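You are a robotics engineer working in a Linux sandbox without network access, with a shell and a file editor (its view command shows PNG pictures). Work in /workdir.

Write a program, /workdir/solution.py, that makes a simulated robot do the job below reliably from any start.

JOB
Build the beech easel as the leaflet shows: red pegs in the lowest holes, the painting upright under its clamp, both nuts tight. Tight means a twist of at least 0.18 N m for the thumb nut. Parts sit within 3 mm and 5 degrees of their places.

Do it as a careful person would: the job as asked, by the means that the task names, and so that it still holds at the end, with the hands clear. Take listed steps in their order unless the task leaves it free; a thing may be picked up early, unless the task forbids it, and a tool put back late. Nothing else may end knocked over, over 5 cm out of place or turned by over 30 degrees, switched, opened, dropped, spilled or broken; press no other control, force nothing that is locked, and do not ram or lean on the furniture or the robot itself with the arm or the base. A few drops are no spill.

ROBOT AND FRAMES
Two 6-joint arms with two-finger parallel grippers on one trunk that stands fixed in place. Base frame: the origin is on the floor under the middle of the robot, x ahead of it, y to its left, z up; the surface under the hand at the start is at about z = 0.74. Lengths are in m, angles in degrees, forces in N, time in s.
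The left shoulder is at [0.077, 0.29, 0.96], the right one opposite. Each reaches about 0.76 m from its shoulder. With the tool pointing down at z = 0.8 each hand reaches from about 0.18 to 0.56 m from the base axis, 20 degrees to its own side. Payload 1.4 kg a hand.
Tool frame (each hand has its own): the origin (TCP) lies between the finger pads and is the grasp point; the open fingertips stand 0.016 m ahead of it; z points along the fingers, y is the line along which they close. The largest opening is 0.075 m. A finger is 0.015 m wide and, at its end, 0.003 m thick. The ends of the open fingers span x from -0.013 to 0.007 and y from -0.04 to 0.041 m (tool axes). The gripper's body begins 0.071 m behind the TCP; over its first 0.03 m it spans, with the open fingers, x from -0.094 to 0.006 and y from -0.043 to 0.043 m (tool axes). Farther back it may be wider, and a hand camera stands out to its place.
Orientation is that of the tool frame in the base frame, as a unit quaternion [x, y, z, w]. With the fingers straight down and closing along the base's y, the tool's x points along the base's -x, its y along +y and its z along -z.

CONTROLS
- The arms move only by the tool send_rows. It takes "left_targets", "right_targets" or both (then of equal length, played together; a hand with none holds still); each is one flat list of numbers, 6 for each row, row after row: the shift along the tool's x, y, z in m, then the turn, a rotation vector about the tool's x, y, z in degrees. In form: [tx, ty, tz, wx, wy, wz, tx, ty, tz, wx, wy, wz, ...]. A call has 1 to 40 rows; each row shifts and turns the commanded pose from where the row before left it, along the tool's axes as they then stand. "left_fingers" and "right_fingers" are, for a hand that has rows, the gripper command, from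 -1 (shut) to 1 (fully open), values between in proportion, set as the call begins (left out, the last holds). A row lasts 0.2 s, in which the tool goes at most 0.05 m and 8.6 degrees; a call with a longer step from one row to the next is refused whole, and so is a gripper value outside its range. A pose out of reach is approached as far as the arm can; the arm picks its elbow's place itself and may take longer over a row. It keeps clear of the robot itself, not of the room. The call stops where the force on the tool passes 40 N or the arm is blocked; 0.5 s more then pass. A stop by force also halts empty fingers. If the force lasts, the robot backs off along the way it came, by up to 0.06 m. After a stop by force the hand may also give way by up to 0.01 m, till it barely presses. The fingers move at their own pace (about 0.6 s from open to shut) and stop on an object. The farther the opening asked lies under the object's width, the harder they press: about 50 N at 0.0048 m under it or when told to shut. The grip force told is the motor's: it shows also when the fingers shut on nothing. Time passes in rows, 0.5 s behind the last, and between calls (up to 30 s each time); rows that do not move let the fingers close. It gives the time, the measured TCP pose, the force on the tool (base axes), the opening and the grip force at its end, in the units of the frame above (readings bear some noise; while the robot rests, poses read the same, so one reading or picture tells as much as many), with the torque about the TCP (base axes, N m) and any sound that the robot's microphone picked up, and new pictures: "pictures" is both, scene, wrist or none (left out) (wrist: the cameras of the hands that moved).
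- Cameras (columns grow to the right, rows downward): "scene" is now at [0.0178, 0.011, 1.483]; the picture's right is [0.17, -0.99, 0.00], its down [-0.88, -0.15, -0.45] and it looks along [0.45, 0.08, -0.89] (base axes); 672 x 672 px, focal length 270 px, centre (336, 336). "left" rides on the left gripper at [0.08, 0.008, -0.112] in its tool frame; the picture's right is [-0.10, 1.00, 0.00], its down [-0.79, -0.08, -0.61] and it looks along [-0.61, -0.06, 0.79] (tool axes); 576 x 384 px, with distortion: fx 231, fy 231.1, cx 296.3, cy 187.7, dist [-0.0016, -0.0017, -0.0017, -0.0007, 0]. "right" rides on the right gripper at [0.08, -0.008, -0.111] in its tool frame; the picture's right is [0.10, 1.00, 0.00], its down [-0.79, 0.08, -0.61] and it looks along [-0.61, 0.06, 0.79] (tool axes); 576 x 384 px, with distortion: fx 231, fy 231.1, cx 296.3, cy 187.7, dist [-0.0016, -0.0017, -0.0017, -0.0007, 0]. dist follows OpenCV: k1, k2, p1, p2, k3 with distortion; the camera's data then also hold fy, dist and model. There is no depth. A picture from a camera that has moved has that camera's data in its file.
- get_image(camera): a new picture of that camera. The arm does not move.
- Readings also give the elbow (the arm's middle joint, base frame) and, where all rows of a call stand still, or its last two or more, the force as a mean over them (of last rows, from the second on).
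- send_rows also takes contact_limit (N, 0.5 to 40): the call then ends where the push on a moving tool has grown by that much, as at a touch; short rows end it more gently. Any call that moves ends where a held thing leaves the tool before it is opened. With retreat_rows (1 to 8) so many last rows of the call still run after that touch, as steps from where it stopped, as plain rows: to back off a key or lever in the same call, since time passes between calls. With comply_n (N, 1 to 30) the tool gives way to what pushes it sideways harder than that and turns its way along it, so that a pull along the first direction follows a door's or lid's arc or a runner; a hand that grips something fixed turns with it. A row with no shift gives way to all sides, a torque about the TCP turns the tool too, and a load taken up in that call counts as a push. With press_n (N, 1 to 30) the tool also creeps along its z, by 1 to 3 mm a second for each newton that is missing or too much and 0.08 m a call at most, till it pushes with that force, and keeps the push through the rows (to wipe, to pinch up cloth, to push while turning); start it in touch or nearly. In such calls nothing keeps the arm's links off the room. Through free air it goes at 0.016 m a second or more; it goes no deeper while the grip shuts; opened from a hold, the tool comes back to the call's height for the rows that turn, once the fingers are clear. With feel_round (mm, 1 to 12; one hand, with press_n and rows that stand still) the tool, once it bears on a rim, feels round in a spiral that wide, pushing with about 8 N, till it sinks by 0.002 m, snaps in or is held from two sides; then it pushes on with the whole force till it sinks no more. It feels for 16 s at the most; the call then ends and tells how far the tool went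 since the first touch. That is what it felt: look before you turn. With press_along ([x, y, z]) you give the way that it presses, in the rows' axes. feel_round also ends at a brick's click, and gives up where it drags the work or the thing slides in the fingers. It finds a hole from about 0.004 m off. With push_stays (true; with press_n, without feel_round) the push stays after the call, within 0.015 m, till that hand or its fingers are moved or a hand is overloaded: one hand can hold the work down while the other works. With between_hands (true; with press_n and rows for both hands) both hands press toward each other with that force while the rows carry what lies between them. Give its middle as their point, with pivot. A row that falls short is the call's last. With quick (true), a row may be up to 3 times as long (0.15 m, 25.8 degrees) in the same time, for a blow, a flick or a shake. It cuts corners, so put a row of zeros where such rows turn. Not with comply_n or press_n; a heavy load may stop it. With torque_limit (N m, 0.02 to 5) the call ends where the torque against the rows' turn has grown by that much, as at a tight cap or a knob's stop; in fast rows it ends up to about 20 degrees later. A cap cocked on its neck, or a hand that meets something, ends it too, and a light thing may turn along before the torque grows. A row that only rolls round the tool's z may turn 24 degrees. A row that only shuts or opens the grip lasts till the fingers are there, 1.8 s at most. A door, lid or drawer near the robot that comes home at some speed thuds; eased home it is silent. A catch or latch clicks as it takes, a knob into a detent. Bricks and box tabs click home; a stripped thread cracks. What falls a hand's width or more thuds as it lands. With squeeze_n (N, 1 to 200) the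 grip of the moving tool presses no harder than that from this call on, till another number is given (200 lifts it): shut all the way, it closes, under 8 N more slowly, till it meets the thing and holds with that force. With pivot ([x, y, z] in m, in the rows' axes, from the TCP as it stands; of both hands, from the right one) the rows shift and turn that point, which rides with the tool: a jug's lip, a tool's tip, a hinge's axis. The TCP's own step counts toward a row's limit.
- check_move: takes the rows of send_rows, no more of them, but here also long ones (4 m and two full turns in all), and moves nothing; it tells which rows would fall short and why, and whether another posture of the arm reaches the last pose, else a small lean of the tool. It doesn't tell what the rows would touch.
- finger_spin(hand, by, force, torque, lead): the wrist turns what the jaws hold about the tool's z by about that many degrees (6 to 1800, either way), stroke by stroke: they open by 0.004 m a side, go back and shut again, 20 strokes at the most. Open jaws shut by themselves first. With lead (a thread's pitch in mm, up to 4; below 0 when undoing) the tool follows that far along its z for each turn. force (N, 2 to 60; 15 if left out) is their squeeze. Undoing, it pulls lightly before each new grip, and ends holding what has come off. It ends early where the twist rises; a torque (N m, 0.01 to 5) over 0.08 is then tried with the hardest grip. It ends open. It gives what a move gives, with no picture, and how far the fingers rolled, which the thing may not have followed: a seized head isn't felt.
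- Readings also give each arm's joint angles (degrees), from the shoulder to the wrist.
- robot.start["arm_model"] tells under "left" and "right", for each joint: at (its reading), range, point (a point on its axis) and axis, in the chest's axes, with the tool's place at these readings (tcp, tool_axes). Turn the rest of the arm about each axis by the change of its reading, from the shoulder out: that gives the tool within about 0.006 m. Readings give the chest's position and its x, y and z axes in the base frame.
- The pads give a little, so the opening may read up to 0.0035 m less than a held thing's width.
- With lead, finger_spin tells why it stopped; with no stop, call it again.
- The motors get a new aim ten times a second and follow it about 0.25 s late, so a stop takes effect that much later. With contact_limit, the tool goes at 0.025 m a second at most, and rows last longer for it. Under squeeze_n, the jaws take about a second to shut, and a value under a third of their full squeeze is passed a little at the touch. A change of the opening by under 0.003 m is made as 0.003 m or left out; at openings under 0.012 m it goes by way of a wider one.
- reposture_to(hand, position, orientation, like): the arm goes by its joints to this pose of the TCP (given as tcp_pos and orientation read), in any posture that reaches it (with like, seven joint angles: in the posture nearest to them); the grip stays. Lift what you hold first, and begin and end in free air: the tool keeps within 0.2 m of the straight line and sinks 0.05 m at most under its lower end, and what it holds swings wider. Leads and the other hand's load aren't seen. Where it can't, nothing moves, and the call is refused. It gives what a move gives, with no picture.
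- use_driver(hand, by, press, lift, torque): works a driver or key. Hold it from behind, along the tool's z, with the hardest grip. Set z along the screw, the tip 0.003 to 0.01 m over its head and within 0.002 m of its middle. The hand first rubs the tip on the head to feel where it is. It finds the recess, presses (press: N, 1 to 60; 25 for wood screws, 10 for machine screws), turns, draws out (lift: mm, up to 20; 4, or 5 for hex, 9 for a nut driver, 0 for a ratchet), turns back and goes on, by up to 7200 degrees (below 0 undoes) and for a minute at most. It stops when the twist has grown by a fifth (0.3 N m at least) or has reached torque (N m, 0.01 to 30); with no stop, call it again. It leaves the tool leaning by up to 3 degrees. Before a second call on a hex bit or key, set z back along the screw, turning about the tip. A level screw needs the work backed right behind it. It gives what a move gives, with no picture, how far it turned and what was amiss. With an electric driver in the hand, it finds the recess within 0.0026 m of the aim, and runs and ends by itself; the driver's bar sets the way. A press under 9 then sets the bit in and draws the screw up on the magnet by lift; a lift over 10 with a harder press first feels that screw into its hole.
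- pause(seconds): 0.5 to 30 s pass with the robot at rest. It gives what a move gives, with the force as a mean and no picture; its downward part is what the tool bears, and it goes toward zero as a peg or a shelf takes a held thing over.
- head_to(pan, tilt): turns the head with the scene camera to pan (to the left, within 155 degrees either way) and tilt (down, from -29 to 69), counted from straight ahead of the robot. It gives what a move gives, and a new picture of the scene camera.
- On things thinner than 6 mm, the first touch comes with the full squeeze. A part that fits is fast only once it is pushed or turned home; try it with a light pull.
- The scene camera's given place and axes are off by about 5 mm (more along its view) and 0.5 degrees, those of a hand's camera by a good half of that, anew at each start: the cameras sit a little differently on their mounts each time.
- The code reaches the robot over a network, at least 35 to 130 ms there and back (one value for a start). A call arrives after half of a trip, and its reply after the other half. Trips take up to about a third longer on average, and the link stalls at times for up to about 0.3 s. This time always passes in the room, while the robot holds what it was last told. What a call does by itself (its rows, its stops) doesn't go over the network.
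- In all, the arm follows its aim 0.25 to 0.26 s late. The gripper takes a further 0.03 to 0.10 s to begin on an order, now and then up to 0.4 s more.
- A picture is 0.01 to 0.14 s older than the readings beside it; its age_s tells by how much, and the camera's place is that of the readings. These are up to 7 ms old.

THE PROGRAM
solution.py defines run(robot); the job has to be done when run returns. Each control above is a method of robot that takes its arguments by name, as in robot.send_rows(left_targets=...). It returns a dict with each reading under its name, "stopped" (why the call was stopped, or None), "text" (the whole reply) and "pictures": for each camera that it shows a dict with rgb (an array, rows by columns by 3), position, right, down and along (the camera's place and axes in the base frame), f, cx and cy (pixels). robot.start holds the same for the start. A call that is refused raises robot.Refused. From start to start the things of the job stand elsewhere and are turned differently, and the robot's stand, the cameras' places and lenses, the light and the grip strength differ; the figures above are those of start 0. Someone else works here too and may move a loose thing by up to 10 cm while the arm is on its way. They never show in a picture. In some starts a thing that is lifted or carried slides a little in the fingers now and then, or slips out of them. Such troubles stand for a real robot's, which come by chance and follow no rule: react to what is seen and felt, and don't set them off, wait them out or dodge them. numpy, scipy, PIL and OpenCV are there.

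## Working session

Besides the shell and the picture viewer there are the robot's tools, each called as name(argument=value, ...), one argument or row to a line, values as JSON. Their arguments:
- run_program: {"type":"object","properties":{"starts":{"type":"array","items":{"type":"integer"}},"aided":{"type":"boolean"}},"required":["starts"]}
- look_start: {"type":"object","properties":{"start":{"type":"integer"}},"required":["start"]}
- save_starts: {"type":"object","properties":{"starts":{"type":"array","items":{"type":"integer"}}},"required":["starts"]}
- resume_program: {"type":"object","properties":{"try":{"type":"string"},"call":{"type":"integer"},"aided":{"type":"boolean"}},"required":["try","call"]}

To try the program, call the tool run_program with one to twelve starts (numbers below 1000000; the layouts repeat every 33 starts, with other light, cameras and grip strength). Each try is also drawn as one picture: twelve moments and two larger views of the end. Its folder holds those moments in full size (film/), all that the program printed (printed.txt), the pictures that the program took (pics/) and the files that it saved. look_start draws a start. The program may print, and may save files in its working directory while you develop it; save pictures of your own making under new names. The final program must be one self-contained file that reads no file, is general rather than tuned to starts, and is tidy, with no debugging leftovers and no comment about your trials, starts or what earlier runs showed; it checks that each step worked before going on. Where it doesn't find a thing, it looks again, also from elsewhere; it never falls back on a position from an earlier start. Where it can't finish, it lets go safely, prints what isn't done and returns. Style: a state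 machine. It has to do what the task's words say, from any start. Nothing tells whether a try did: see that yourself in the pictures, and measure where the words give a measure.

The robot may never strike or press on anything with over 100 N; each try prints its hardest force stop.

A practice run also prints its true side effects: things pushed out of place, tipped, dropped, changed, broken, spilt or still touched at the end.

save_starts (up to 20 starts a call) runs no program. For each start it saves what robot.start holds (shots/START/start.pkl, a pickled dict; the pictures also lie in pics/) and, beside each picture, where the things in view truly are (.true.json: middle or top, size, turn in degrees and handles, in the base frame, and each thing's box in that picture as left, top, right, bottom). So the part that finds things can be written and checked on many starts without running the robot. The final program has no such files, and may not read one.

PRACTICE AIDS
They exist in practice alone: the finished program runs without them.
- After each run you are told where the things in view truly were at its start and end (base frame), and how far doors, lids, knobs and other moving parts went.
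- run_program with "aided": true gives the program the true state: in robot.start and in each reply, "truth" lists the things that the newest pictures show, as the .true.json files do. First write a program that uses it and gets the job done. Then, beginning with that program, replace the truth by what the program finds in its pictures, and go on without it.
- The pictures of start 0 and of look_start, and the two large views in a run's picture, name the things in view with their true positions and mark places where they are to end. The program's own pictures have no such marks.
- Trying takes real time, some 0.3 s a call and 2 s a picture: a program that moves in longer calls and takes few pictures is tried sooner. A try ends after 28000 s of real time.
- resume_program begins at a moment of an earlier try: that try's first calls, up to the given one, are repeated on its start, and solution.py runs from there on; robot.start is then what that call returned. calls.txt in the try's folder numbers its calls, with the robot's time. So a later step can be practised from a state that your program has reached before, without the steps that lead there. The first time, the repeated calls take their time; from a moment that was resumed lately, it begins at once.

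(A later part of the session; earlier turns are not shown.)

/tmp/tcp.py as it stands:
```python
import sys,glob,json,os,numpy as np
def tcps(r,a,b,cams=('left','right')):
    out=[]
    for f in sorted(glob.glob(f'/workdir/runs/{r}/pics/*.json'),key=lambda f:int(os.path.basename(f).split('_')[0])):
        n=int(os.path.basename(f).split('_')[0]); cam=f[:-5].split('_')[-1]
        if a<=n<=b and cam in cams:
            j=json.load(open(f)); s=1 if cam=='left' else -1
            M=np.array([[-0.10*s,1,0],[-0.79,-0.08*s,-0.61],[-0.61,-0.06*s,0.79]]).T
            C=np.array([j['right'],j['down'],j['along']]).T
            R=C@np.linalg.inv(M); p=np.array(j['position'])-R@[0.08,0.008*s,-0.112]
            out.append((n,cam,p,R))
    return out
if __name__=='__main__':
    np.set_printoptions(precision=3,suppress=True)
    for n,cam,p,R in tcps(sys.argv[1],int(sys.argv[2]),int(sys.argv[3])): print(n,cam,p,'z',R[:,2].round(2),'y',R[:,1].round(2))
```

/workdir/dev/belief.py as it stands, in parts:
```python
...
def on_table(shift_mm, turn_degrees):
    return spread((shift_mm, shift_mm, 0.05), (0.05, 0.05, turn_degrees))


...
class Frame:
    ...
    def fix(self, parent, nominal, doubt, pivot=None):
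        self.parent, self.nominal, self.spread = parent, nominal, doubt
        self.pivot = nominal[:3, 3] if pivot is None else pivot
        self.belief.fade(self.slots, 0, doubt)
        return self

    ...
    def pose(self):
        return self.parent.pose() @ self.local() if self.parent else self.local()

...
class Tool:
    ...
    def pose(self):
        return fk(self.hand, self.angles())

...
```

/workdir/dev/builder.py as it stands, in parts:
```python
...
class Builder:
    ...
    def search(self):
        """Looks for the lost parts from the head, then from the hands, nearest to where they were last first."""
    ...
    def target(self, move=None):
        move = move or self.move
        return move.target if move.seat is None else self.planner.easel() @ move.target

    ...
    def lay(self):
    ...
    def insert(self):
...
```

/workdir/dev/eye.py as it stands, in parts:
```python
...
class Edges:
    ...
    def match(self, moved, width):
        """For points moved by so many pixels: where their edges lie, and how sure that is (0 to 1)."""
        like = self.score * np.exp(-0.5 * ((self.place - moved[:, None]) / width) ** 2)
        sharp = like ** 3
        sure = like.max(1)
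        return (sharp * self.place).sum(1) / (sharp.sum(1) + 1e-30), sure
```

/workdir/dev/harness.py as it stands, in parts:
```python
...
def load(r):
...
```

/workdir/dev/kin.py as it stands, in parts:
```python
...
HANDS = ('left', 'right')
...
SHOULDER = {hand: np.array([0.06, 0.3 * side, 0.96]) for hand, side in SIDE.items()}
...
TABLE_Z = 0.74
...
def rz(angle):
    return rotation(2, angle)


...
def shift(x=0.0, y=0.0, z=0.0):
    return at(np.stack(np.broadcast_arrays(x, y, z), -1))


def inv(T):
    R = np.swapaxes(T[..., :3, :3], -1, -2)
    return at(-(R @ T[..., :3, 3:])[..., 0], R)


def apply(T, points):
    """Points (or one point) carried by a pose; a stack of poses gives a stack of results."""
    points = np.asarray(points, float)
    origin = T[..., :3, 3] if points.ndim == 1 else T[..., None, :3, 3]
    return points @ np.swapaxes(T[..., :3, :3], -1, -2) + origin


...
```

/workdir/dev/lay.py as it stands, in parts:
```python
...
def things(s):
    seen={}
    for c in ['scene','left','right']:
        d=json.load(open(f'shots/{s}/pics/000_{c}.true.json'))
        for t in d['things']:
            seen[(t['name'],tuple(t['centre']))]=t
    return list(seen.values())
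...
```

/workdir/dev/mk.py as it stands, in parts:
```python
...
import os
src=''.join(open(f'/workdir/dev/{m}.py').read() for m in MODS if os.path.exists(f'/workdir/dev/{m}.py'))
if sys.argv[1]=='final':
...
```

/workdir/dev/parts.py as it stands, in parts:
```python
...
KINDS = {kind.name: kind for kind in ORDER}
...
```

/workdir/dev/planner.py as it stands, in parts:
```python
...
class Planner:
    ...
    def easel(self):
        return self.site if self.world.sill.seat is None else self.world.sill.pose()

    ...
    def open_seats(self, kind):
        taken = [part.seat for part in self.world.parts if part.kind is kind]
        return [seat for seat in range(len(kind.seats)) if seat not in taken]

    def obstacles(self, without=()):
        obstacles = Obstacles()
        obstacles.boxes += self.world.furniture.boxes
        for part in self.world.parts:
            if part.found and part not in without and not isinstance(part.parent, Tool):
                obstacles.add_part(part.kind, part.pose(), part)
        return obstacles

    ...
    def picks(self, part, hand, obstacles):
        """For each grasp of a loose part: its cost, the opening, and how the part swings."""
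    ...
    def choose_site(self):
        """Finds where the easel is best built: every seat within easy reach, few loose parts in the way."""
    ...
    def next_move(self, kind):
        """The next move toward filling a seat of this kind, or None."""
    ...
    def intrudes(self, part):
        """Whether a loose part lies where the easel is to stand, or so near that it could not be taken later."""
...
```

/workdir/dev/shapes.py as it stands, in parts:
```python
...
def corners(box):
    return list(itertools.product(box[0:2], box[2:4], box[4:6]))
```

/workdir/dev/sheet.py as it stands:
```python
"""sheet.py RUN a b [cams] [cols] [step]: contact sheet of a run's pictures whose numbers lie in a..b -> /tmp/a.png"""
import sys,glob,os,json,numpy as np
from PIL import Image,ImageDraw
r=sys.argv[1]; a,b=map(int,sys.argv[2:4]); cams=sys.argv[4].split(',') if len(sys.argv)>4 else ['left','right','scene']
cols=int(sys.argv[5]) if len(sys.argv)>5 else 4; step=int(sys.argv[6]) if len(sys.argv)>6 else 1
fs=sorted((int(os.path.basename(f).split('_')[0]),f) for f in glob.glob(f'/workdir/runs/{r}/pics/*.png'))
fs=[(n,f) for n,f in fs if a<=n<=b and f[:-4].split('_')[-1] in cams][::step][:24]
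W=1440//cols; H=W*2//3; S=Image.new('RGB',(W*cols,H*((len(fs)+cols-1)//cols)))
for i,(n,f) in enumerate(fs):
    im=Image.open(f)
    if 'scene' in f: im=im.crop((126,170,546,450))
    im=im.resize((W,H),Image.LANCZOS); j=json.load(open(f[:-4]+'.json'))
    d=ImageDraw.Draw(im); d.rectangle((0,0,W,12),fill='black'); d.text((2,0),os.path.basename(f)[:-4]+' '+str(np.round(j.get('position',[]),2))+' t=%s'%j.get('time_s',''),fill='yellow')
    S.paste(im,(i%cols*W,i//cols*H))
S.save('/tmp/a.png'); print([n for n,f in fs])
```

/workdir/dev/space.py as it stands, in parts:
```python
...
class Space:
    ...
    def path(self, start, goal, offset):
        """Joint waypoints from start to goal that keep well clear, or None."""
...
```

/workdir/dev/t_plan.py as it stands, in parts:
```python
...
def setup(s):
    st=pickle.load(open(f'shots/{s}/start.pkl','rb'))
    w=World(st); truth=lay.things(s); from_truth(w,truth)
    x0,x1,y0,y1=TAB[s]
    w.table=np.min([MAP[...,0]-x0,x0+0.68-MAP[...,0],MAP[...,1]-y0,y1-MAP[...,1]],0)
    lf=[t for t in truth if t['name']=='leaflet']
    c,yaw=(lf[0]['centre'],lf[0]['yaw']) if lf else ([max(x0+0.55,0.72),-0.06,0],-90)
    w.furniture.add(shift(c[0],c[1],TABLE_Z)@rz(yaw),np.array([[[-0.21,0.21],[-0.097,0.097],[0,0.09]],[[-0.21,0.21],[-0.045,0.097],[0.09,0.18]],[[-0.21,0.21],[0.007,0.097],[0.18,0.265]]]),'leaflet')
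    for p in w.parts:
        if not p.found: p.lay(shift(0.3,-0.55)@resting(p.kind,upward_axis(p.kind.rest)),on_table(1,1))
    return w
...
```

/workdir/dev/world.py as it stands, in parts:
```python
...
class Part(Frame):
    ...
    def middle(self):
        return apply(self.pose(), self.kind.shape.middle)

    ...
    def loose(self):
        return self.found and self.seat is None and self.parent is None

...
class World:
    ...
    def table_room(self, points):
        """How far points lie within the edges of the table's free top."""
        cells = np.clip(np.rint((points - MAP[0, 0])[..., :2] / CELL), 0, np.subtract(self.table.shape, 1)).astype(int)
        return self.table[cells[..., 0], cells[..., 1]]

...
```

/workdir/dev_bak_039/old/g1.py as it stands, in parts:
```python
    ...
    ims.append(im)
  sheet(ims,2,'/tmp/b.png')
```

```bash
cd /workdir; cat dev/lay.py dev/dbg.py; cat dev/space.py; ls shots; python3 -c "
import pickle;print(pickle.load(open('dev/tables.pkl','rb')))"; sed -n 1,20p dev/kin.py
```

```text
import json,sys,glob,numpy as np,cv2
def things(s):
    seen={}
    for c in ['scene','left','right']:
        d=json.load(open(f'shots/{s}/pics/000_{c}.true.json'))
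        for t in d['things']:
            seen[(t['name'],tuple(t['centre']))]=t
    return list(seen.values())
if __name__=='__main__':
    tiles=[]
    for s in range(33):
        im=np.full((300,480,3),255,np.uint8)
        def P(x,y): return (int(240-y*380),int(330-x*380))
        for sh in (0.3,-0.3):
            cv2.circle(im,P(0.06,sh),3,(0,0,0),-1)
            cv2.circle(im,P(0.06,sh),int(0.5*380),(200,200,200),1)
        for t in things(s):
            c=np.array(t['centre'][:2]);sz=t['size'];a=np.radians(t['yaw'])
            sx,sy=sz[0],sz[1]
            if t['tilt']==90: sx,sy=sz[0],sz[2]
            ex=np.array([np.cos(a),np.sin(a)]);ey=np.array([-ex[1],ex[0]])
            pts=[P(*(c+ex*sx/2*i+ey*sy/2*j)) for i,j in((1,1),(1,-1),(-1,-1),(-1,1))]
            col={'ledge peg':(0,0,255),'thumb nut':(0,0,0),'small canvas painting':(0,160,0),'easel foot':(255,0,0),'easel sill':(255,0,255),'canvas clamp':(0,0,120)}.get(t['name'],(0,130,200))
            cv2.polylines(im,[np.array(pts)],True,col,1)
            cv2.line(im,P(*c),P(*(c+ex*0.03)),(0,0,255))
            cv2.putText(im,t['name'].split()[0][:1]+t['name'].split()[-1][:3],P(*c),0,0.35,(0,0,0))
        cv2.putText(im,str(s)+' n=%d'%len(things(s)),(5,15),0,0.5,(0,0,0))
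        cv2.rectangle(im,(0,0),(479,299),(0,0,0))
        tiles.append(im)
    tiles+= [tiles[0]*0]*3
    for k in range(3):
        cv2.imwrite(f'/tmp/lay{k}.png',np.vstack([np.hstack(tiles[k*12+i*3:k*12+i*3+3]) for i in range(4)]))
NAME={'easel sill':'sill','easel foot':'foot','dipper rail':'dipper rail','dipper cup':'cup','easel upright':'upright','ledge peg':'peg','easel ledge':'ledge','small canvas painting':'painting','canvas clamp':'clamp','head rail':'head rail','thumb nut':'nut'}
def true_poses(truth):
    out=[]
    for t in truth:
        if t['name'] in NAME:
            k=KINDS[NAME[t['name']]]; R=rz(t['yaw'])@k.rest
            out.append((k,at(np.array(t['centre'])-R[:3,:3]@k.shape.middle)@R))
    return out
def from_truth(world,truth,noise=0):
    rng=np.random.default_rng(1)
    for k,T in true_poses(truth):
        p=next(p for p in world.parts if p.kind is k and not p.found)
        if noise: T=shift(*rng.normal(0,noise*MM,2))@about(T[:3,3],rz(rng.normal(0,noise/2)))@T
        p.lay(T,on_table(max(noise,0.5),max(noise/2,0.5) if k.name not in('nut','cup') else 0.01))
def overlay(fit,z=2,box=None):
    pic,E=fit.picture,fit.final
    x0,y0,x1,y1=box or (0,0,pic.width,pic.height)
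    im=cv2.resize((255*(pic.rgb[y0:y1,x0:x1,::-1]/255)**0.8).astype(np.uint8),None,fx=z,fy=z,interpolation=cv2.INTER_CUBIC)
    t,s=E.match(np.zeros(len(E.pixel)),1.0)
    for p,w in zip(E.pixel-[x0,y0],s):
        cv2.circle(im,tuple((((p+0.5)*z-0.5)*16).astype(int)),14,(0,255,0) if w>0.3 else (0,0,255),-1,cv2.LINE_AA,4)
    return im

# ---------------------------------------------------------------- room to move
# The robot and what it carries are balls (x, y, z, radius); obstacles are boxes.

FAR = 0.05
ROBOT_BOXES = [(-80, 165, -410, 410, 820, 890), (-50, 50, -50, 50, 890, 1600)]


def steps(a, b, stride):
    return np.linspace(a, b, max(2, math.ceil(abs(b - a) / stride) + 1))


def finger_balls():
    balls = []
    for z in np.r_[16, 11, 6, 0:-67:-7.3]:
        back, outside = [np.interp(-z, -FINGER_Z, side) for side in (FINGER_BACK, FINGER_OUTSIDE)]
        radius = float(np.clip(-z / 15, 0, 2))
        balls += [(x, y, z, radius) for x in steps(back, FINGER_FRONT, 9) for y in (0, outside)]
        balls += [(x, outside / 2, z, radius) for x in (back, FINGER_FRONT) if outside > 10]
    return np.array(balls) * MM


def palm_balls(hand, stride):
    balls = [(x, y, -74, 13) for x in steps(-83, -5, stride) for y in steps(-32, 32, stride)]
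    balls += [(-80, 0, -94, 20), (86, 8 * SIDE[hand], -119, 20)] + [(-44, 0, z, 33) for z in (-100, -122, -144, -166)]
    return np.array(balls + [(x, 8 * SIDE[hand], -125, 8) for x in steps(-15, 70, 0.75 * stride)]) * MM


FINGER_BALLS = finger_balls()
PALM_BALLS = {hand: palm_balls(hand, 12) for hand in HANDS}
HULL_BALLS = {hand: palm_balls(hand, 120) for hand in HANDS}
LINK_BALLS = {0: np.array([(0, 0, z, 0.042) for z in steps(0.1, 0.22, 0.04)] + [(0, 0, 0.264, 0.06)]),
              1: np.array([(-0.06, 0, z, 0.04) for z in steps(0.02, 0.245, 0.035)]),
              2: np.array([(-0.06, 0, 0.074, 0.042), (-0.05, 0, 0.03, 0.036)])}


def hand_balls(hand, opening):
    finger = FINGER_BALLS + [0, opening / 2, 0, 0]
    return np.vstack([finger, finger * [1, -1, 1, 1], PALM_BALLS[hand]])


def part_balls(kind, stride=0.009):
    """Points along the edges of a part's bulk."""
    points = []
    for box in kind.bulk:
        for k in range(3):
            points += list(itertools.product(*[steps(*box[i], stride) if i == k else box[i] for i in range(3)]))
    return np.pad(np.array(points), ((0, 0), (0, 1)))


def carried(T, balls):
    centres = apply(T, balls[:, :3])
    return np.concatenate([centres, np.broadcast_to(balls[:, 3:], centres.shape[:-1] + (1,))], -1)


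def arm_balls(frames):
    return np.concatenate([carried(frames[k], balls) for k, balls in LINK_BALLS.items()], -2)


def whole_arm(hand, q):
    frames = link_frames(hand, q)
    return np.vstack([carried(frames[-1], hand_balls(hand, FULL_OPENING)[::5]), arm_balls(frames)])


class Obstacles:
    """Boxes, each with its owner."""

    def __init__(self):
        self.boxes = []

    def add(self, T, bulk, owner=None, round=False):
        for box in bulk:
            centre, half = T @ at(box.mean(1)), (box[:, 1] - box[:, 0]) / 2
            reach = np.abs(centre[:3, :3]) @ half + FAR
            self.boxes.append((inv(centre), half, round, centre[:3, 3] - reach, centre[:3, 3] + reach, owner))
        return self

    def add_part(self, kind, T, owner=None):
        return self.add(T, kind.bulk, owner, kind.round)

    def distances(self, balls):
        """For a stack of sets of balls, the distance of each set from each box, up to FAR."""
        result = np.full((len(balls), len(self.boxes)), FAR)
        columns = np.ascontiguousarray(np.moveaxis(balls, -1, 0), np.float32)
        low, high = (columns[:3] - columns[3]).min(2).T, (columns[:3] + columns[3]).max(2).T
        for k, (into, half, round, box_low, box_high, _) in enumerate(self.boxes):
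            near = np.nonzero(((low < box_high) & (high > box_low)).all(1))[0]
            if len(near):
                some = columns[:, near].reshape(4, -1)
                p = np.abs(np.float32(into[:3, :3]) @ some[:3] + np.float32(into[:3, 3:]))
                if round:
                    p[0], p[1] = np.hypot(p[0], p[1]), 0
                p -= np.float32(half[:, None])
                inside = np.minimum(np.maximum(np.maximum(p[0], p[1]), p[2]), 0)
                outside = np.sqrt(np.square(np.maximum(p, 0)).sum(0))
                result[near, k] = np.minimum((inside + outside - some[3]).reshape(len(near), -1).min(1), FAR)
        return result

    def clearance(self, balls):
        return self.distances(balls).min(1, initial=FAR)

    def touched(self, balls, margin):
        near = self.distances(balls).min(0) < margin
        return list(dict.fromkeys(box[-1] for box, hit in zip(self.boxes, near) if hit))


ROBOT = Obstacles().add(SAME, np.array(ROBOT_BOXES).reshape(-1, 3, 2) * MM + np.array([-0.008, 0.008]))


def over_table(balls, table_z=TABLE_Z):
    return (balls[..., 2] - balls[..., 3]).min(-1) - table_z


class Space:
    """How much room one arm has, with a given grip and load, among obstacles and beside the other arm."""

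    def __init__(self, hand, opening, obstacles, load=None, other=None):
        self.hand, self.obstacles, self.other = hand, obstacles, other
        self.balls = hand_balls(hand, opening)
        if load is not None:
            self.balls = np.vstack([self.balls, load])

    def bodies(self, q):
        frames = link_frames(self.hand, q)
        return carried(frames[-1], self.balls), arm_balls(frames)

    def clearance(self, q, table_weight=1.0):
        if len(q) > 200:
            return np.concatenate([self.clearance(q[i:i + 200], table_weight) for i in range(0, len(q), 200)])
        hand, arm = self.bodies(q)
        room = [over_table(hand) * table_weight] + [o.clearance(balls) for o in (self.obstacles, ROBOT) for balls in (hand, arm)]
        coarse = np.concatenate([hand[:, ::4], hand[:, 2 * len(FINGER_BALLS):][:, :len(PALM_BALLS[self.hand])], arm], 1)
        room.append(self.apart(coarse[:, :-arm.shape[1]], np.array([[*SHOULDER[self.hand], 0.09]])))
        if self.other is not None:
            room.append(self.apart(coarse, self.other) - 0.015)
        return np.min(room, 0)

    @staticmethod
    def apart(balls, others):
        square = (np.square(balls[..., :3]).sum(-1)[..., None] + np.square(others[:, :3]).sum(-1)
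                  - 2 * balls[..., :3] @ others[:, :3].T)
        return (np.sqrt(np.maximum(square, 0)) - balls[..., 3:] - others[:, 3]).min((1, 2))

    def path(self, start, goal, offset):
        """Joint waypoints from start to goal that keep well clear, or None."""
        ends = np.array([start, goal])
        room_at_ends = np.minimum(self.clearance(ends), 0.03) - 0.002
        weight = np.array([1.3, 1.3, 1.0, 0.7, 0.6, 0.4])
        low, high = np.maximum(ends.min(0) - 45, LIMITS[:, 0] + offset + [0, 0, 8, 3, 14, 3]), \
            np.minimum(ends.max(0) + 45, LIMITS[:, 1] + offset - [0, 0, 3, 3, 14, 3])
        random = np.random.default_rng(0)

        def free_share(a, b, wanted):
            share = np.linspace(0, 1, int(norm((b - a) * weight) / 2.0) + 2)[1:]
            q = a + (b - a) * share[:, None]
            needed = (room_at_ends + 0.0012 * np.maximum(norm((q[:, None] - ends) * weight) - 3, 0)).min(1)
            blocked = np.nonzero(self.clearance(q) < np.minimum(needed, wanted))[0]
            return 1.0 if not len(blocked) else 0.0 if blocked[0] < 2 else share[blocked[0] - 2]

        def extend(tree, target, wanted):
            nearest = min(tree, key=lambda way: norm((way[-1] - target) * weight))
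            share = free_share(nearest[-1], target, wanted)
            if share > 0:
                tree.append(nearest + [nearest[-1] + (target - nearest[-1]) * share])
            return share

        def shorten(way, wanted):
            for _ in range(30 if len(way) > 2 else 0):
                i, j = sorted(random.integers(0, len(way) - 1, 2))
                a, b = [way[k] + (way[k + 1] - way[k]) * random.uniform() for k in (i, j)]
                if i < j and free_share(a, b, wanted) == 1:
                    way = way[:i + 1] + [a, b] + way[j + 1:]
            kept = [0]
            while kept[-1] < len(way) - 1:
                kept.append(next((j for j in range(len(way) - 1, kept[-1] + 1, -1)
                                  if free_share(way[kept[-1]], way[j], wanted) == 1), kept[-1] + 1))
            return [way[k] for k in kept]

        for wanted, tries in ((0.028, 150), (0.014, 400)):
            trees = [[start]], [[goal]]
            if free_share(start, goal, wanted) == 1:
                return [start, goal]
            for n in range(tries):
                one, two = trees[n % 2], trees[1 - n % 2]
                target = random.uniform(low, high)
                if n % 4 < 2:
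                    target = np.clip(one[random.integers(len(one))][-1] + random.normal(0, 12, 6), low, high)
                if extend(one, target, wanted) > 0 and extend(two, one[-1][-1], wanted) == 1:
                    return shorten(trees[0][-1] + trees[1][-1][-2::-1], wanted)
        return None

0
1
10
101
102
11
12
13
14
15
16
17
18
19
2
20
21
22
23
24
25
26
27
28
29
3
30
31
32
4
5
6
7
75
8
82
88
9
90
{0: (np.float64(0.24499999999999988), np.float64(0.7249999999999998), np.float64(-0.5899999999999997), np.float64(0.619150000000001)), 1: (np.float64(0.18499999999999994), np.float64(0.8249999999999996), np.float64(-0.89), np.float64(0.6700000000000014)), 2: (np.float64(0.34499999999999986), np.float64(1.0449999999999995), np.float64(-0.6799999999999998), np.float64(0.5750000000000014)), 3: (np.float64(0.18999999999999995), np.float64(0.8649999999999997), np.float64(-0.5599999999999997), np.float64(0.6800000000000014)), 4: (np.float64(0.23499999999999993), np.float64(0.9199999999999996), np.float64(-0.6549999999999998), np.float64(0.5550000000000014)), 5: (np.float64(0.19499999999999995), np.float64(0.8899999999999997), np.float64(-0.5649999999999997), np.float64(0.6200000000000013)), 6: (np.float64(0.22999999999999993), np.float64(0.9149999999999996), np.float64(-0.6699999999999998), np.float64(0.5650000000000012)), 7: (np.float64(0.22999999999999993), np.float64(0.9099999999999996), np.float64(-0.7099999999999999), np.float64(0.5550000000000014)), 8: (np.float64(0.18999999999999995), np.float64(0.774545000000007), np.float64(-0.6349999999999998), np.float64(0.6100000000000013)), 9: (np.float64(0.19499999999999995), np.float64(0.8949999999999996), np.float64(-0.7099999999999999), np.float64(0.4750000000000013)), 10: (np.float64(0.24499999999999988), np.float64(0.9349999999999996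), np.float64(-0.6499999999999998), np.float64(0.5100000000000012)), 11: (np.float64(0.17499999999999993), np.float64(0.6549999999999997), np.float64(-0.6699999999999998), np.float64(0.5050000000000011)), 12: (np.float64(0.18499999999999994), np.float64(0.8819300000000018), np.float64(-0.6999999999999998), np.float64(0.5650000000000012)), 13: (np.float64(0.2549999999999999), np.float64(0.9549999999999996), np.float64(-0.6999999999999998), np.float64(0.5700000000000013)), 14: (np.float64(0.23499999999999993), np.float64(0.9199999999999996), np.float64(-0.5844499999999997), np.float64(0.6400000000000013)), 15: (np.float64(0.18999999999999995), np.float64(0.8649999999999997), np.float64(-0.7499999999999999), np.float64(0.5050000000000011)), 16: (np.float64(0.18999999999999995), np.float64(0.7499999999999997), np.float64(-0.6649999999999998), np.float64(0.5150000000000013)), 17: (np.float64(0.28999999999999987), np.float64(0.9749999999999995), np.float64(-0.6549999999999998), np.float64(0.6150000000000014)), 18: (np.float64(0.1999999999999999), np.float64(0.8949999999999996), np.float64(-0.7049999999999998), np.float64(0.5100000000000012)), 19: (np.float64(0.2949999999999999), np.float64(0.9999999999999996), np.float64(-0.6399999999999998), np.float64(0.5700000000000013)), 20: (np.float64(0.18999999999999995), np.float64(0.8799999999999997), np.float64(-0.6449999999999998), np.float64(0.5600000000000013)), 21: (np.float64(0.23499999999999993), np.float64(0.9099999999999996), np.float64(-0.6399999999999998), np.float64(0.6300000000000013)), 22: (np.float64(0.1999999999999999), np.float64(0.8399999999999996), np.float64(-0.6649999999999998), np.float64(0.5750000000000014)), 23: (np.float64(0.28499999999999986), np.float64(0.9849999999999995), np.float64(-0.6349999999999998), np.float64(0.6550000000000015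)), 24: (np.float64(0.23999999999999988), np.float64(0.9199999999999996), np.float64(-0.6499999999999998), np.float64(0.6150000000000014)), 25: (np.float64(0.2949999999999999), np.float64(0.9899999999999995), np.float64(-0.7499999999999999), np.float64(0.5300000000000012)), 26: (np.float64(0.28499999999999986), np.float64(0.9799999999999995), np.float64(-0.6099999999999998), np.float64(0.6700000000000014)), 27: (np.float64(0.24499999999999988), np.float64(0.9349999999999996), np.float64(-0.6649999999999998), np.float64(0.6250000000000012)), 28: (np.float64(0.24499999999999988), np.float64(0.7837500000000088), np.float64(-0.7049999999999998), np.float64(0.4900000000000012)), 29: (np.float64(0.24499999999999988), np.float64(0.9599999999999996), np.float64(-0.6799999999999998), np.float64(0.5350000000000014)), 30: (np.float64(0.23999999999999988), np.float64(0.9399999999999996), np.float64(-0.7849999999999999), np.float64(0.5100000000000012)), 31: (np.float64(0.22999999999999993), np.float64(0.9249999999999996), np.float64(-0.6649999999999998), np.float64(0.5950000000000014)), 32: (np.float64(0.23499999999999993), np.float64(0.7899999999999997), np.float64(-0.6249999999999998), np.float64(0.5550000000000014))}

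# ---------------------------------------------------------------- poses and kinematics
# Lengths are in metres and angles in degrees. A pose is a 4x4 matrix, or a stack of them.
# A twist is a shift (m) and a turn (rad).

HANDS = ('left', 'right')
SIDE = {'left': 1.0, 'right': -1.0}
OTHER = {'left': 'right', 'right': 'left'}
SHOULDER = {hand: np.array([0.06, 0.3 * side, 0.96]) for hand, side in SIDE.items()}
LIMITS = np.array([[-148, 173], [-88, 118], [24, 175], [-88, 88], [2, 178], [-118, 118]], float)
UPPER_ARM, FOREARM, FOREARM_BEND = 0.264, math.hypot(0.06, 0.245), math.atan2(0.06, 0.245)
TABLE_Z = 0.74
MM = 0.001
UP = np.array([0.0, 0.0, 1.0])
SAME = np.eye(4)
DOWN = np.diag([-1.0, 1.0, -1.0, 1.0])


def rotation(axis, angle):
    angle = np.radians(angle)
```

```bash
cd /workdir; python3 - <<'E'
import sys; sys.path.insert(0,'dev')
import lay
for a,b in ((82,16),(101,2),(88,22)):
    A={ (t['name'],round(t['centre'][0],3),round(t['centre'][1],3)) for t in lay.things(a) if 'nut' in t['name'] or 'clamp' in t['name'] or 'cup' in t['name']}
    B={ (t['name'],round(t['centre'][0],3),round(t['centre'][1],3)) for t in lay.things(b) if 'nut' in t['name'] or 'clamp' in t['name'] or 'cup' in t['name']}
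    print(a,sorted(A),'\n',b,sorted(B))
E
cd dev; sed -i 's/x0,x1,y0,y1=TAB\[s\]/x0,x1,y0,y1=TAB[s%33]; x0=min(x0,min(t["centre"][0] for t in truth if t["name"] in NAME)-0.02)/' t_plan.py; (timeout 500 python3 t_plan.py 82 82:1 88 88:1 > /tmp/p1.txt 2>&1 &  timeout 500 python3 t_plan.py 101 101:1 101:2 75:1 > /tmp/p2.txt 2>&1; wait); cat /tmp/p1.txt /tmp/p2.txt
```

```text
82 [('canvas clamp', 0.528, -0.371), ('dipper cup', 0.387, -0.347), ('thumb nut', 0.188, -0.077), ('thumb nut', 0.348, -0.055)] 
 16 [('canvas clamp', 0.528, -0.371), ('dipper cup', 0.387, -0.347), ('thumb nut', 0.188, -0.077), ('thumb nut', 0.348, -0.055)]
101 [('canvas clamp', 0.59, -0.369), ('dipper cup', 0.473, -0.386), ('thumb nut', 0.398, -0.365), ('thumb nut', 0.566, -0.456)] 
 2 [('canvas clamp', 0.59, -0.369), ('dipper cup', 0.473, -0.386), ('thumb nut', 0.398, -0.365), ('thumb nut', 0.566, -0.456)]
88 [('canvas clamp', 0.535, -0.371), ('dipper cup', 0.371, -0.01), ('thumb nut', 0.199, -0.307), ('thumb nut', 0.229, -0.386)] 
 22 [('canvas clamp', 0.535, -0.371), ('dipper cup', 0.371, -0.01), ('thumb nut', 0.199, -0.307), ('thumb nut', 0.229, -0.386)]
82 site [ 0.45 -0.17] 50.0 34+44s 28 (diR) (leR) (cuR) siR0 (foL) foR2 (foR) foR3 diR2 (upL) upR1 (upL) upR1 (peL) peR6 (peL) peL7 leR6 (paL) paR1 (clR) clR1 (heL) heR1 nuR3 (nuR) nuR5 cuR0
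82 site [ 0.45 -0.17] 50.0 29+43s 28 (diR) (leR) (cuR) siR0 (foL) foR2 (foR) foR2 diR2 (upL) upR1 (upL) upR1 (peL) peR6 (peL) peL7 leR6 (paL) paR1 (clR) clR1 (heL) heR1 nuR2 (nuR) nuR5 cuR0
88 site [ 0.45 -0.17] 50.0 30+40s 26 (foR) (leR) siR0 foR2 foR3 (diR) diR2 (upL) upR1 (upL) upR1 (peL) peR6 (peL) peL7 leR6 (paL) paR1 (clR) clR1 (heL) heR1 nuR4 (nuR) nuR5 cuR0
88 site [ 0.45 -0.17] 50.0 27+36s 26 (foR) (leR) siR0 foR2 foR3 (diR) diR2 (upL) upR1 (upL) upR1 (peL) peR6 (peL) peL7 leR6 (paL) paR1 (clR) clR1 (heL) heR1 nuR3 (nuR) nuR5 cuR0
101 site [ 0.52 -0.24] 40.0 23+27s 32 (foR) (diR) (leR) (clR) (nuR) (cuR) (upL) (upL) (upL) (upL) (upL) (siR rake) FAIL sill[ 0.62 -0.1 ] foR2 foR4 diR4 (upL) upR2 FAIL upright[0.57 0.12] peR6 peR7 (leR) leR7 (paL) paR2 (clL) clR2 (heL) heR2 nuR5 nuR7 cuR0
101 site [ 0.52 -0.24] 40.0 17+30s 32 (foR) (diR) (leR) (clR) (nuR) (cuR) (upL) (upL) (upL) (upL) (upL) (siR rake) FAIL sill[ 0.62 -0.1 ] foR2 foR4 diR4 (upL) upR2 FAIL upright[0.57 0.12] peR6 peR7 (leR) leR6 (paL) paR2 (clL) clR2 (heL) heR2 nuR5 nuR7 cuR0
101 site [ 0.52 -0.24] 40.0 18+27s 32 (foR) (diR) (leR) (clR) (nuR) (cuR) (upL) (upL) (upL) (upL) (upL) (siR rake) FAIL sill[ 0.62 -0.1 ] foR2 foR4 diR4 (upL) upR2 FAIL upright[0.57 0.12] peR6 peR7 (leR) leR7 (paL) paR2 (clL) clR2 (heL) heR2 nuR5 nuR7 cuR0
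75 site [ 0.45 -0.17] 50.0 27+27s 25 (foR) (foR) (diR) (nuR) siR0 foR2 foR2 diR3 (upL) upR1 (upL) upR1 (peL) peR6 (peR) peL7 leR7 (paL) paR1 clR1 (heL) heR1 nuR2 nuR5 cuR0
```

```bash
cd /workdir/dev; cat > /tmp/t40.py <<'E'
import sys; sys.path.insert(0,'/workdir/dev')
from t_plan import *
np.set_printoptions(precision=3,suppress=True,linewidth=200)
def draw(w,P,name):
    im=np.full((520,900,3),255,np.uint8)
    def Q(p): return (int(450-p[1]*600),int(600-p[0]*600))
    for x in np.arange(0.1,0.95,0.01):
        for y in np.arange(-0.75,0.75,0.01):
            if w.table_room(np.array([x,y,0]))>0: cv2.circle(im,Q((x,y)),1,(220,220,200),-1)
    for h in HANDS:
        for r in (0.01,0.5,0.55): cv2.circle(im,Q(SHOULDER[h]),int(r*600),(200,200,200),1)
    def box(T,b,c):
        cv2.polylines(im,[cv2.convexHull(np.array([Q(p) for p in apply(T,corners(b.ravel()))]))],True,c,1)
    for b in P.FOOTPRINT: box(P.easel(),b,(255,0,0))
    for into,half,*_ in w.furniture.boxes: box(inv(into),np.c_[-half,half],(0,160,0))
    for p in w.parts:
        for b in p.kind.bulk: box(p.pose(),b,(0,0,200) if p.seat is None else (0,0,0))
        cv2.putText(im,p.kind.name[:2],Q(p.middle()),0,0.4,(0,0,0))
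    cv2.imwrite(name,im); return im
if __name__=='__main__':
    w=setup(101); P=Planner(w); P.site=shift(0.52,-0.24,TABLE_Z)@rz(-50); P.choose_site(); print(P.site[:2,3])
    a=draw(w,P,'/tmp/a.png')
    for n in range(9):
        print([p.kind.name for p in P.loose() if P.intrudes(p)])
        m=P.next_move(KINDS['sill']); print(m.part.kind.name,m.hand,m.cost,m.part.middle(),m.target[:3,3])
        m.part.lay(m.target,on_table(1,1)); m.part.moves+=1
    cv2.imwrite('/tmp/a.png',np.vstack([a,draw(w,P,'/tmp/b.png')]))
E
python3 /tmp/t40.py; cd ..; python3 dev/sheet.py 051_start101 0 500 scene 4 1 >/dev/null; cp /tmp/a.png /tmp/c.png; cd dev; python3 /tmp/t40.py >/dev/null
```

```text
[ 0.518 -0.237]
['foot', 'dipper rail', 'ledge', 'clamp', 'nut', 'cup']
foot right 6.471636313544754 [ 0.528 -0.103  0.754] [ 0.47 -0.48  0.74]
['dipper rail', 'ledge', 'clamp', 'nut', 'cup']
dipper rail right 5.187215044934607 [ 0.415 -0.105  0.754] [ 0.505 -0.073  0.74 ]
['ledge', 'clamp', 'nut', 'cup']
ledge right 46.737459283105984 [ 0.481 -0.257  0.751] [ 0.464 -0.588  0.74 ]
['clamp', 'nut', 'cup']
clamp right 45.90520577623767 [ 0.59  -0.369  0.751] [0.429 0.29  0.74 ]
['nut', 'cup']
nut right 6.50629659059733 [ 0.398 -0.365  0.749] [ 0.395 -0.105  0.74 ]
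['cup']
cup right 3.0282465981701288 [ 0.473 -0.386  0.757] [ 0.395 -0.03   0.74 ]
[]
upright left 39.732103352270045 [0.602 0.128 0.752] [0.471 0.103 0.752]
[]
upright left 41.11465575795118 [0.57  0.12  0.752] [0.471 0.103 0.752]
[]
upright left 42.61465575795118 [0.57  0.12  0.752] [0.471 0.103 0.752]
```

View /tmp/a.png

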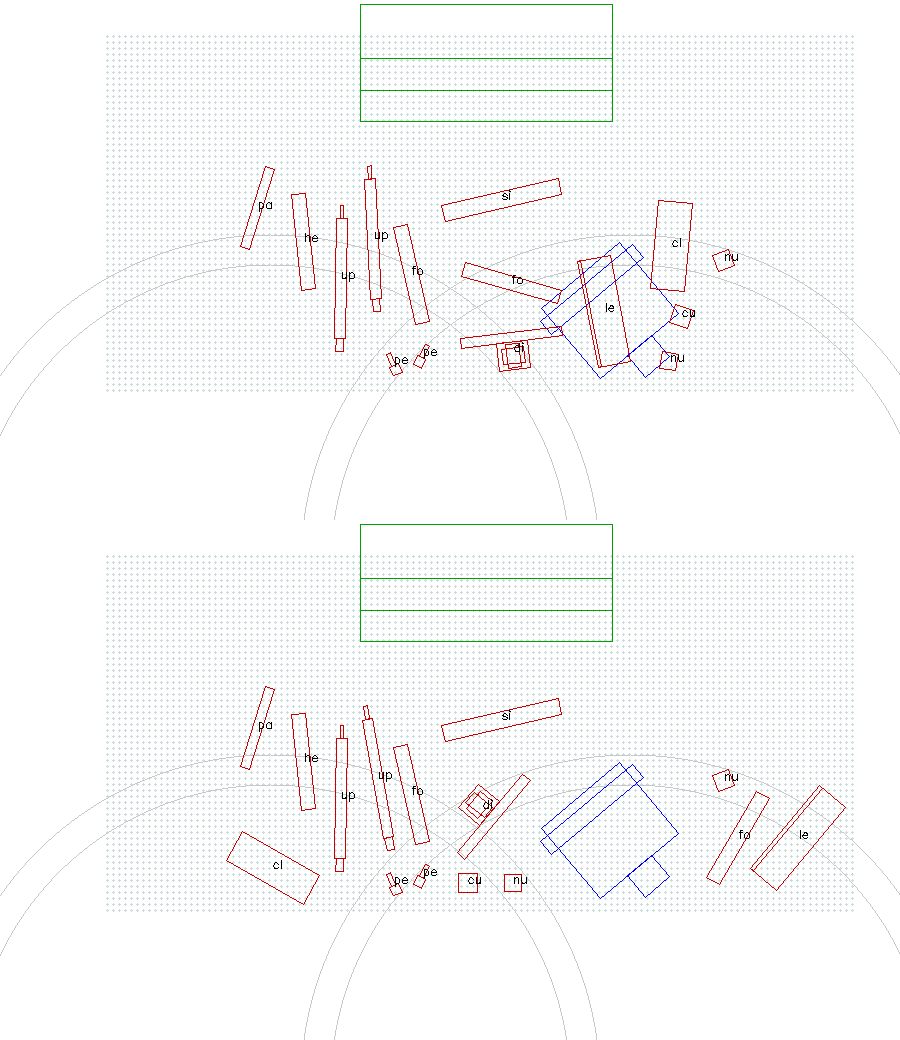

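```bash
cd /workdir; python3 - <<'E'
from PIL import Image,ImageDraw
import glob,os
fs=sorted((int(os.path.basename(f).split('_')[0]),f) for f in glob.glob('/workdir/runs/051_start90/pics/*_right.png'))
fs=[(n,f) for n,f in fs if 1350<=n<=1450][-24:]
S=Image.new('RGB',(1440,960))
for i,(n,f) in enumerate(fs):
    im=Image.open(f).crop((215,80,375,240)).resize((240,240),Image.LANCZOS); ImageDraw.Draw(im).text((2,2),str(n),fill='yellow'); S.paste(im,(i%6*240,i//6*240))
S.save('/tmp/a.png')
E
python3 /tmp/tcp.py 051_start90 1345 1392 | cut -c1-80; grep -n "" runs/050_start58/out.txt | sed -n 60,80p | cut -c1-260; cat dev/view.py
```

```text
1348 right [ 0.462 -0.279  0.793] z [ 0.51  0.78 -0.37] y [0.2  0.31 0.92]
1351 left [ 0.493 -0.158  0.823] z [ 0.37 -0.76 -0.53] y [ 0.22  0.63 -0.74]
1352 left [ 0.494 -0.159  0.803] z [ 0.37 -0.77 -0.53] y [ 0.22  0.62 -0.74]
1355 right [ 0.478 -0.253  0.783] z [ 0.51  0.78 -0.37] y [0.2  0.31 0.92]
1359 right [ 0.489 -0.227  0.792] z [ 0.49  0.8  -0.35] y [0.17 0.31 0.93]
1361 right [ 0.491 -0.252  0.785] z [ 0.4   0.84 -0.37] y [0.15 0.33 0.93]
1366 right [ 0.482 -0.272  0.784] z [ 0.57  0.77 -0.29] y [0.17 0.23 0.95]
1369 left [ 0.495 -0.147  0.821] z [ 0.2  -0.82 -0.54] y [-0.6   0.33 -0.72]
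1371 left [ 0.496 -0.148  0.801] z [ 0.2  -0.82 -0.54] y [-0.6   0.32 -0.72]
1374 right [ 0.502 -0.247  0.783] z [ 0.57  0.77 -0.28] y [0.16 0.23 0.95]
1377 right [ 0.508 -0.224  0.79 ] z [ 0.56  0.79 -0.27] y [0.14 0.23 0.96]
1379 right [ 0.499 -0.251  0.784] z [ 0.54  0.8  -0.28] y [0.15 0.24 0.95]
1384 right [ 0.384 -0.223  0.795] z [ 0.66  0.66 -0.37] y [0.06 0.44 0.89]
1386 right [ 0.399 -0.199  0.781] z [ 0.65  0.66 -0.38] y [0.07 0.45 0.89]
1390 right [ 0.409 -0.18   0.791] z [ 0.65  0.68 -0.35] y [0.03 0.43 0.9 ]
1392 right [ 0.392 -0.189  0.781] z [ 0.74  0.57 -0.37] y [0.13 0.42 0.89]
60:  look#75 sill:0.94 
61:#75 236s choose 
62:#75 236s approach foot right seat None
63:  look#78 foot:0.91 pain:0.38 err [-0.3  0.9 -0. ] sill [9. 2. 0.]
64:  look#79 foot:0.89 err [-0.4  0.9 -0. ] sill [9. 2. 0.]
65:#79 251s take foot right seat None
66:  settle 3.3 1.0 [-0.8 -0.2  0.4 -0.3  0.3  0.2]
67:  look#83 foot:0.78 err [-0.3  1.7  0.3] sill [9. 2. 0.]
68:#83 259s lay foot right seat None
69:  look#84 foot:0.87 err [-0.5  1.5  0.4] sill [9. 1. 0.]
70:#85 270s release foot right seat None
71:  look#88 foot:0.91 err [-0.9  1.2 -0. ] sill [9. 1. 0.]
72:#88 274s choose 
73:#88 274s approach foot right seat 0
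74:  look#92 foot:0.86 err [-1.  1. -0.] sill [9. 1. 0.]
75:  look#93 foot:0.90 err [-1.  1. -0.] sill [9. 1. 0.]
76:#93 293s take foot right seat 0
77:  settle 4.0 1.0 [ 0.7 -0.6  0.3 -0.3 -0.   0.1]
78:  look#97 foot:0.88 err [-0.8  0.6  0.6] sill [9. 1. 0.]
79:#97 301s offer foot right seat 0
80:  look#98 foot:0.84 err [ 0.2 -0.6  1. ] sill [9. 1. 0.]
import os; os.environ['MODS']=' '.join(m for m in 'head kin shapes parts eye belief space world finder grasps routes planner arms builder dbg harness'.split() if os.path.exists(f'/workdir/dev/{m}.py'))
from lib import *
from crop import sheet
import sys
_R={}
def RUN(r):
    if r not in _R: _R[r]=load(r)
    return _R[r]
def looked(r,n,k=0):
    n,cam,st,pic,truth=[l for l in RUN(r)['looks'] if l[0]==n][k]
    return thaw(st),cam,unpack(pic),truth
def mark(r,n): return thaw([v for k,v in RUN(r)['marks'].items() if k[0]==n][-1])
def show(r,n,z=2,box=None,k=0,raw=False):
    b,cam,pic,truth=looked(r,n,k); w=b.world; P=Picture(pic)
    if raw:
        x0,y0,x1,y1=box or (0,0,P.width,P.height)
        return cv2.resize((255*(P.rgb[y0:y1,x0:x1,::-1]/255)**0.8).astype(np.uint8),None,fx=z,fy=z,interpolation=cv2.INTER_CUBIC)
    w.look(P,cam); w.belief.covariance=w.belief.covariance*1e-6; f=w.fit(P,cam,[p for p in w.parts if p.found]); return overlay(f,z,box)
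if __name__=='__main__':
    r=sys.argv[1]; raw='raw' in sys.argv; ns=[int(a) for a in sys.argv[2:] if a.isdigit()]
    zoom='zoom' in sys.argv
    sheet([show(r,n,*( (3,(180,60,420,260)) if zoom else (1.4 if len(ns)>1 else 2,None)),raw=raw) for n in ns],min(len(ns),2))
```

View /tmp/a.png

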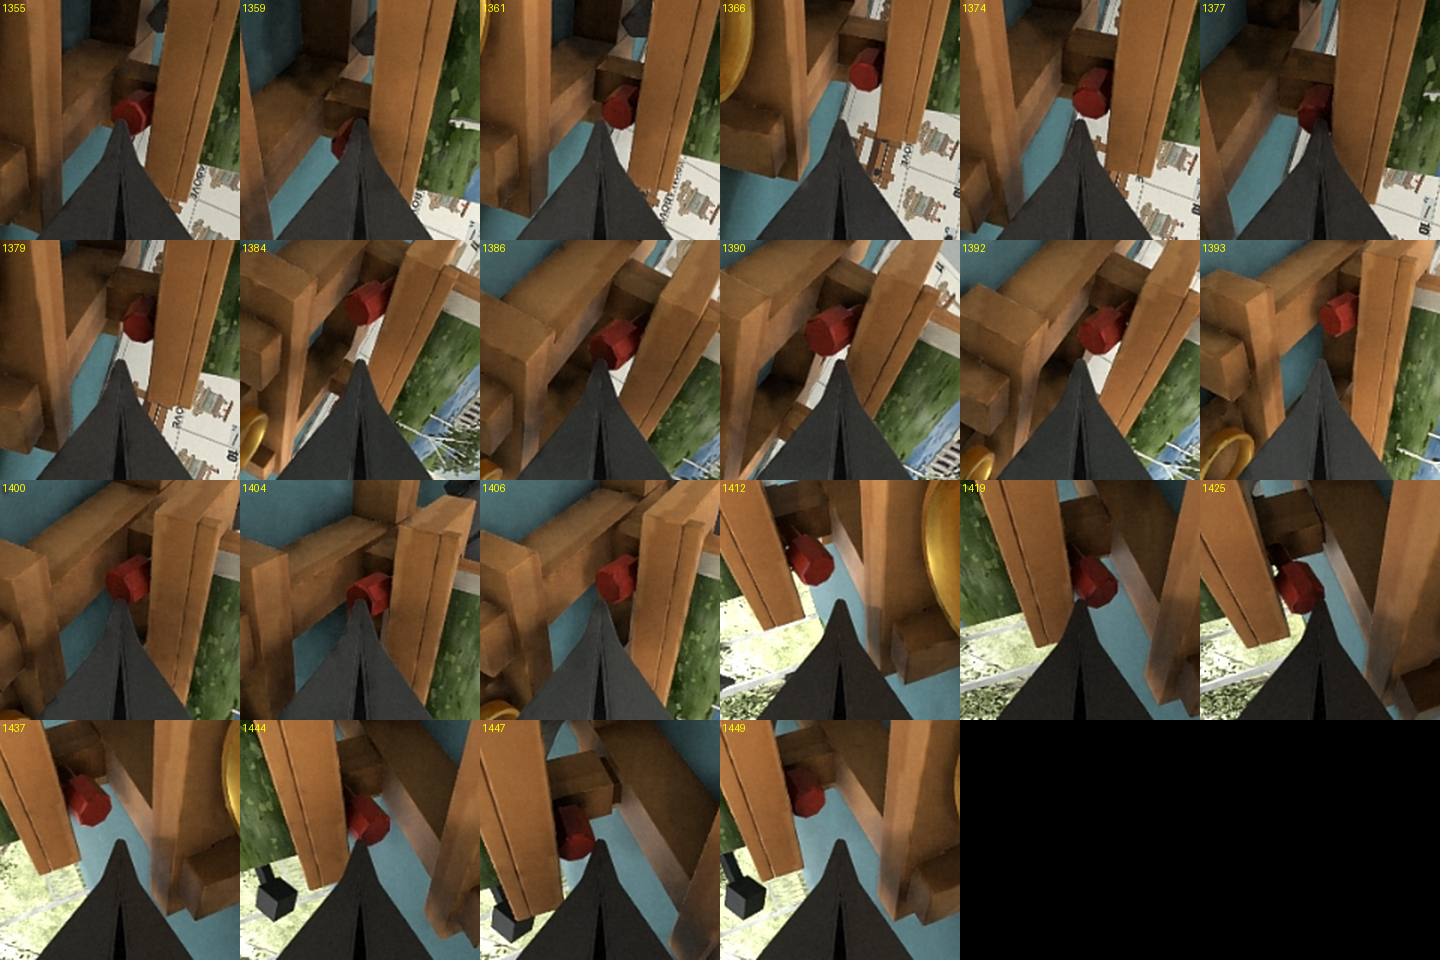

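```bash
cd /workdir/dev; cat > /tmp/t41.py <<'E'
import sys; sys.path.insert(0,'/workdir/dev')
from t_plan import *
np.set_printoptions(precision=1,suppress=True,linewidth=200)
w=setup(82); P=Planner(w); P.site=shift(0.453,-0.172,TABLE_Z)@rz(-40)
nut=min((p for p in w.parts if p.kind.name=='nut'),key=lambda p:p.middle()[0])
for p in w.parts:
    if p is not nut and p.kind.name!='cup':
        s=P.open_seats(p.kind)[0]; p.fix(None,P.site@p.kind.seats[s],on_table(1,1)); p.seat=s
rng=np.random.default_rng(0)
for y in (-0.3,-0.2,-0.14,-0.077,0):
  row=[]
  for x in (0.17,0.18,0.185,0.19,0.2,0.21):
    nut.lay(shift(x,y,TABLE_Z),on_table(1,0))
    c=[P.picks(nut,h,P.obstacles())[0] for h in HANDS]
    row.append('%.3f L%.1f/%d R%.1f/%d'%(x,c[0].min(),np.isfinite(c[0]).sum(),c[1].min(),np.isfinite(c[1]).sum()))
  print(y,' | '.join(row))
for k in range(8):
    for h in HANDS: w.belief.mean[w.tools[h].steady]=rng.normal(0,1,6)*np.radians([1.2,1.5,2,3,2,2])
    nut.lay(shift(0.185,-0.077,TABLE_Z),on_table(1,0)); m=P.next_move(nut.kind); print(m and (m.hand,round(m.cost,1),m.seat),end=' ')
E
python3 /tmp/t41.py; echo; for r in 58 59 61 62 63 64 65 72; do python3 - $r <<'E'
import sys,re
r=sys.argv[1]; last=None; out=[]; cur=None
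for l in open(f'/workdir/runs/050_start{r}/out.txt'):
    m=re.search(r'sill \[ *(\S+) +(\S+) +(\S+?) *\]',l)
    if m: last=m.groups()
    m=re.match(r'#\d+ \S+ approach (.*?) (left|right) seat (\d)',l)
    if m and last: out.append(m[1][:2]+':'+','.join(x.rstrip('.') for x in last))
print(r,' '.join(out[3:]))
E
done; grep -n "sill" harness.py | head
```

```text
-0.3 0.170 Linf/0 Rinf/0 | 0.180 Linf/0 R0.3/1 | 0.185 Linf/0 R0.3/1 | 0.190 Linf/0 R0.3/2 | 0.200 Linf/0 R0.0/2 | 0.210 Linf/0 R0.0/3
-0.2 0.170 Linf/0 Rinf/0 | 0.180 Linf/0 Rinf/0 | 0.185 Linf/0 R0.8/1 | 0.190 Linf/0 R0.3/2 | 0.200 Linf/0 R0.0/3 | 0.210 Linf/0 R0.0/5
-0.14 0.170 Linf/0 Rinf/0 | 0.180 Linf/0 R0.3/1 | 0.185 L0.7/1 R0.3/1 | 0.190 L0.3/1 R0.1/2 | 0.200 L0.1/2 R0.0/3 | 0.210 L0.0/3 R0.0/5
-0.077 0.170 Linf/0 Rinf/0 | 0.180 L1.5/1 R0.3/1 | 0.185 L0.3/1 R0.3/1 | 0.190 L0.3/1 R0.1/2 | 0.200 L0.0/2 R0.0/3 | 0.210 L0.0/4 R0.0/5
0 0.170 Linf/0 Rinf/0 | 0.180 L0.3/1 R0.3/1 | 0.185 L0.3/1 R0.3/1 | 0.190 L0.3/2 R0.3/2 | 0.200 L0.0/2 R0.0/3 | 0.210 L0.0/5 R0.0/5
('right', np.float64(7.8), None) ('right', np.float64(7.3), None) ('right', np.float64(7.3), None) ('right', np.float64(7.4), None) ('right', np.float64(7.3), None) ('right', np.float64(7.8), None) ('right', np.float64(7.8), None) ('right', np.float64(7.8), None) 
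58 up:7,2,0 up:7,4,0 pe:8,4,0 pe:6,3,0 le:6,3,0 pa:6,4,0 cl:5,4,0 he:5,6,0 nu:5,5,1 nu:4,6,0 cu:4,6,0
59 up:-3,-6,-0 pe:-3,-6,-0 pe:-3,-6,-0 pe:-3,-6,0 le:-2,-5,0 pa:-3,-6,0 cl:-3,-7,0 he:-1,-4,0 nu:-4,-6,0 nu:-2,-7,0 cu:-2,-6,-0
61 up:-1,-1,0 up:-2,-1,0 pe:-1,-1,0 pe:-2,-1,0 le:-1,-1,0 pa:0,-1,-0 cl:-1,-1,0 he:-1,-1,0 nu:-2,-1,0 nu:-3,0,-0 cu:-3,1,-0
62 up:3,2,0 pe:3,3,0 pe:3,3,0 pe:4,4,0 le:5,5,-0 pa:5,6,-0 cl:5,6,-0 he:-4,9,-0 nu:4,9,0 nu:4,10,0 cu:5,9,-0
63 up:5,5,0 pe:5,4,0 pe:5,3,0 le:6,3,0 pa:7,3,0 cl:7,3,0 he:8,4,0 nu:8,4,0 nu:7,3,-0 cu:7,4,-1
64 up:-4,-6,-0 pe:-4,-7,-0 pe:-3,-8,0 le:-3,-8,-0 pa:-2,-8,-0 cl:-2,-8,-0 he:-1,-6,0 nu:-1,-8,-0 nu:-0,-11,-0 cu:-3,-5,-0
65 up:-6,-4,0 pe:-5,-3,-0 pe:-5,-4,0 le:-5,-4,-0 pa:-4,-4,-0 cl:-5,-4,-0 he:-4,-3,-0 nu:-5,-3,-0 nu:-5,0,-0 cu:-5,-1,-0
72 up:3,3,0 pe:4,2,0 pe:4,3,0 le:4,3,0 pa:4,3,0 cl:4,4,0 he:2,4,0 nu:3,3,0 nu:4,3,0 cu:3,4,0
60:    if p not in E or w.sill not in E: return None
61:    S=w.sill.pose(); d=(E[w.sill]['yaw']-heading(S[:3,0])+90)%180-90; d=np.sign(d)*max(abs(d)-0.5,0)
62:    true=(np.array(E[p]['centre'])-E[w.sill]['centre'])@(S@rz(d))[:3,:3]
63:    return ((p.middle()-w.sill.middle())@S[:3,:3]-true)*1000
100:            if m.part in E and w.sill in E and w.sill.seat is not None and m.part is not w.sill: e='err %s sill %s'%(rel_err(w,m.part,reply['truth']).round(1),E[w.sill].round(0))
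112:        S=[t for t in T if t['name']=='easel sill']
113:        if not S or self.world.sill.seat is None: return
114:        yaw=S[0]['yaw']; yaw+=180*(math.cos(math.radians(yaw-heading(self.world.sill.pose()[:3,0])))<0)
118:            if k is None or k.name=='sill': continue
```

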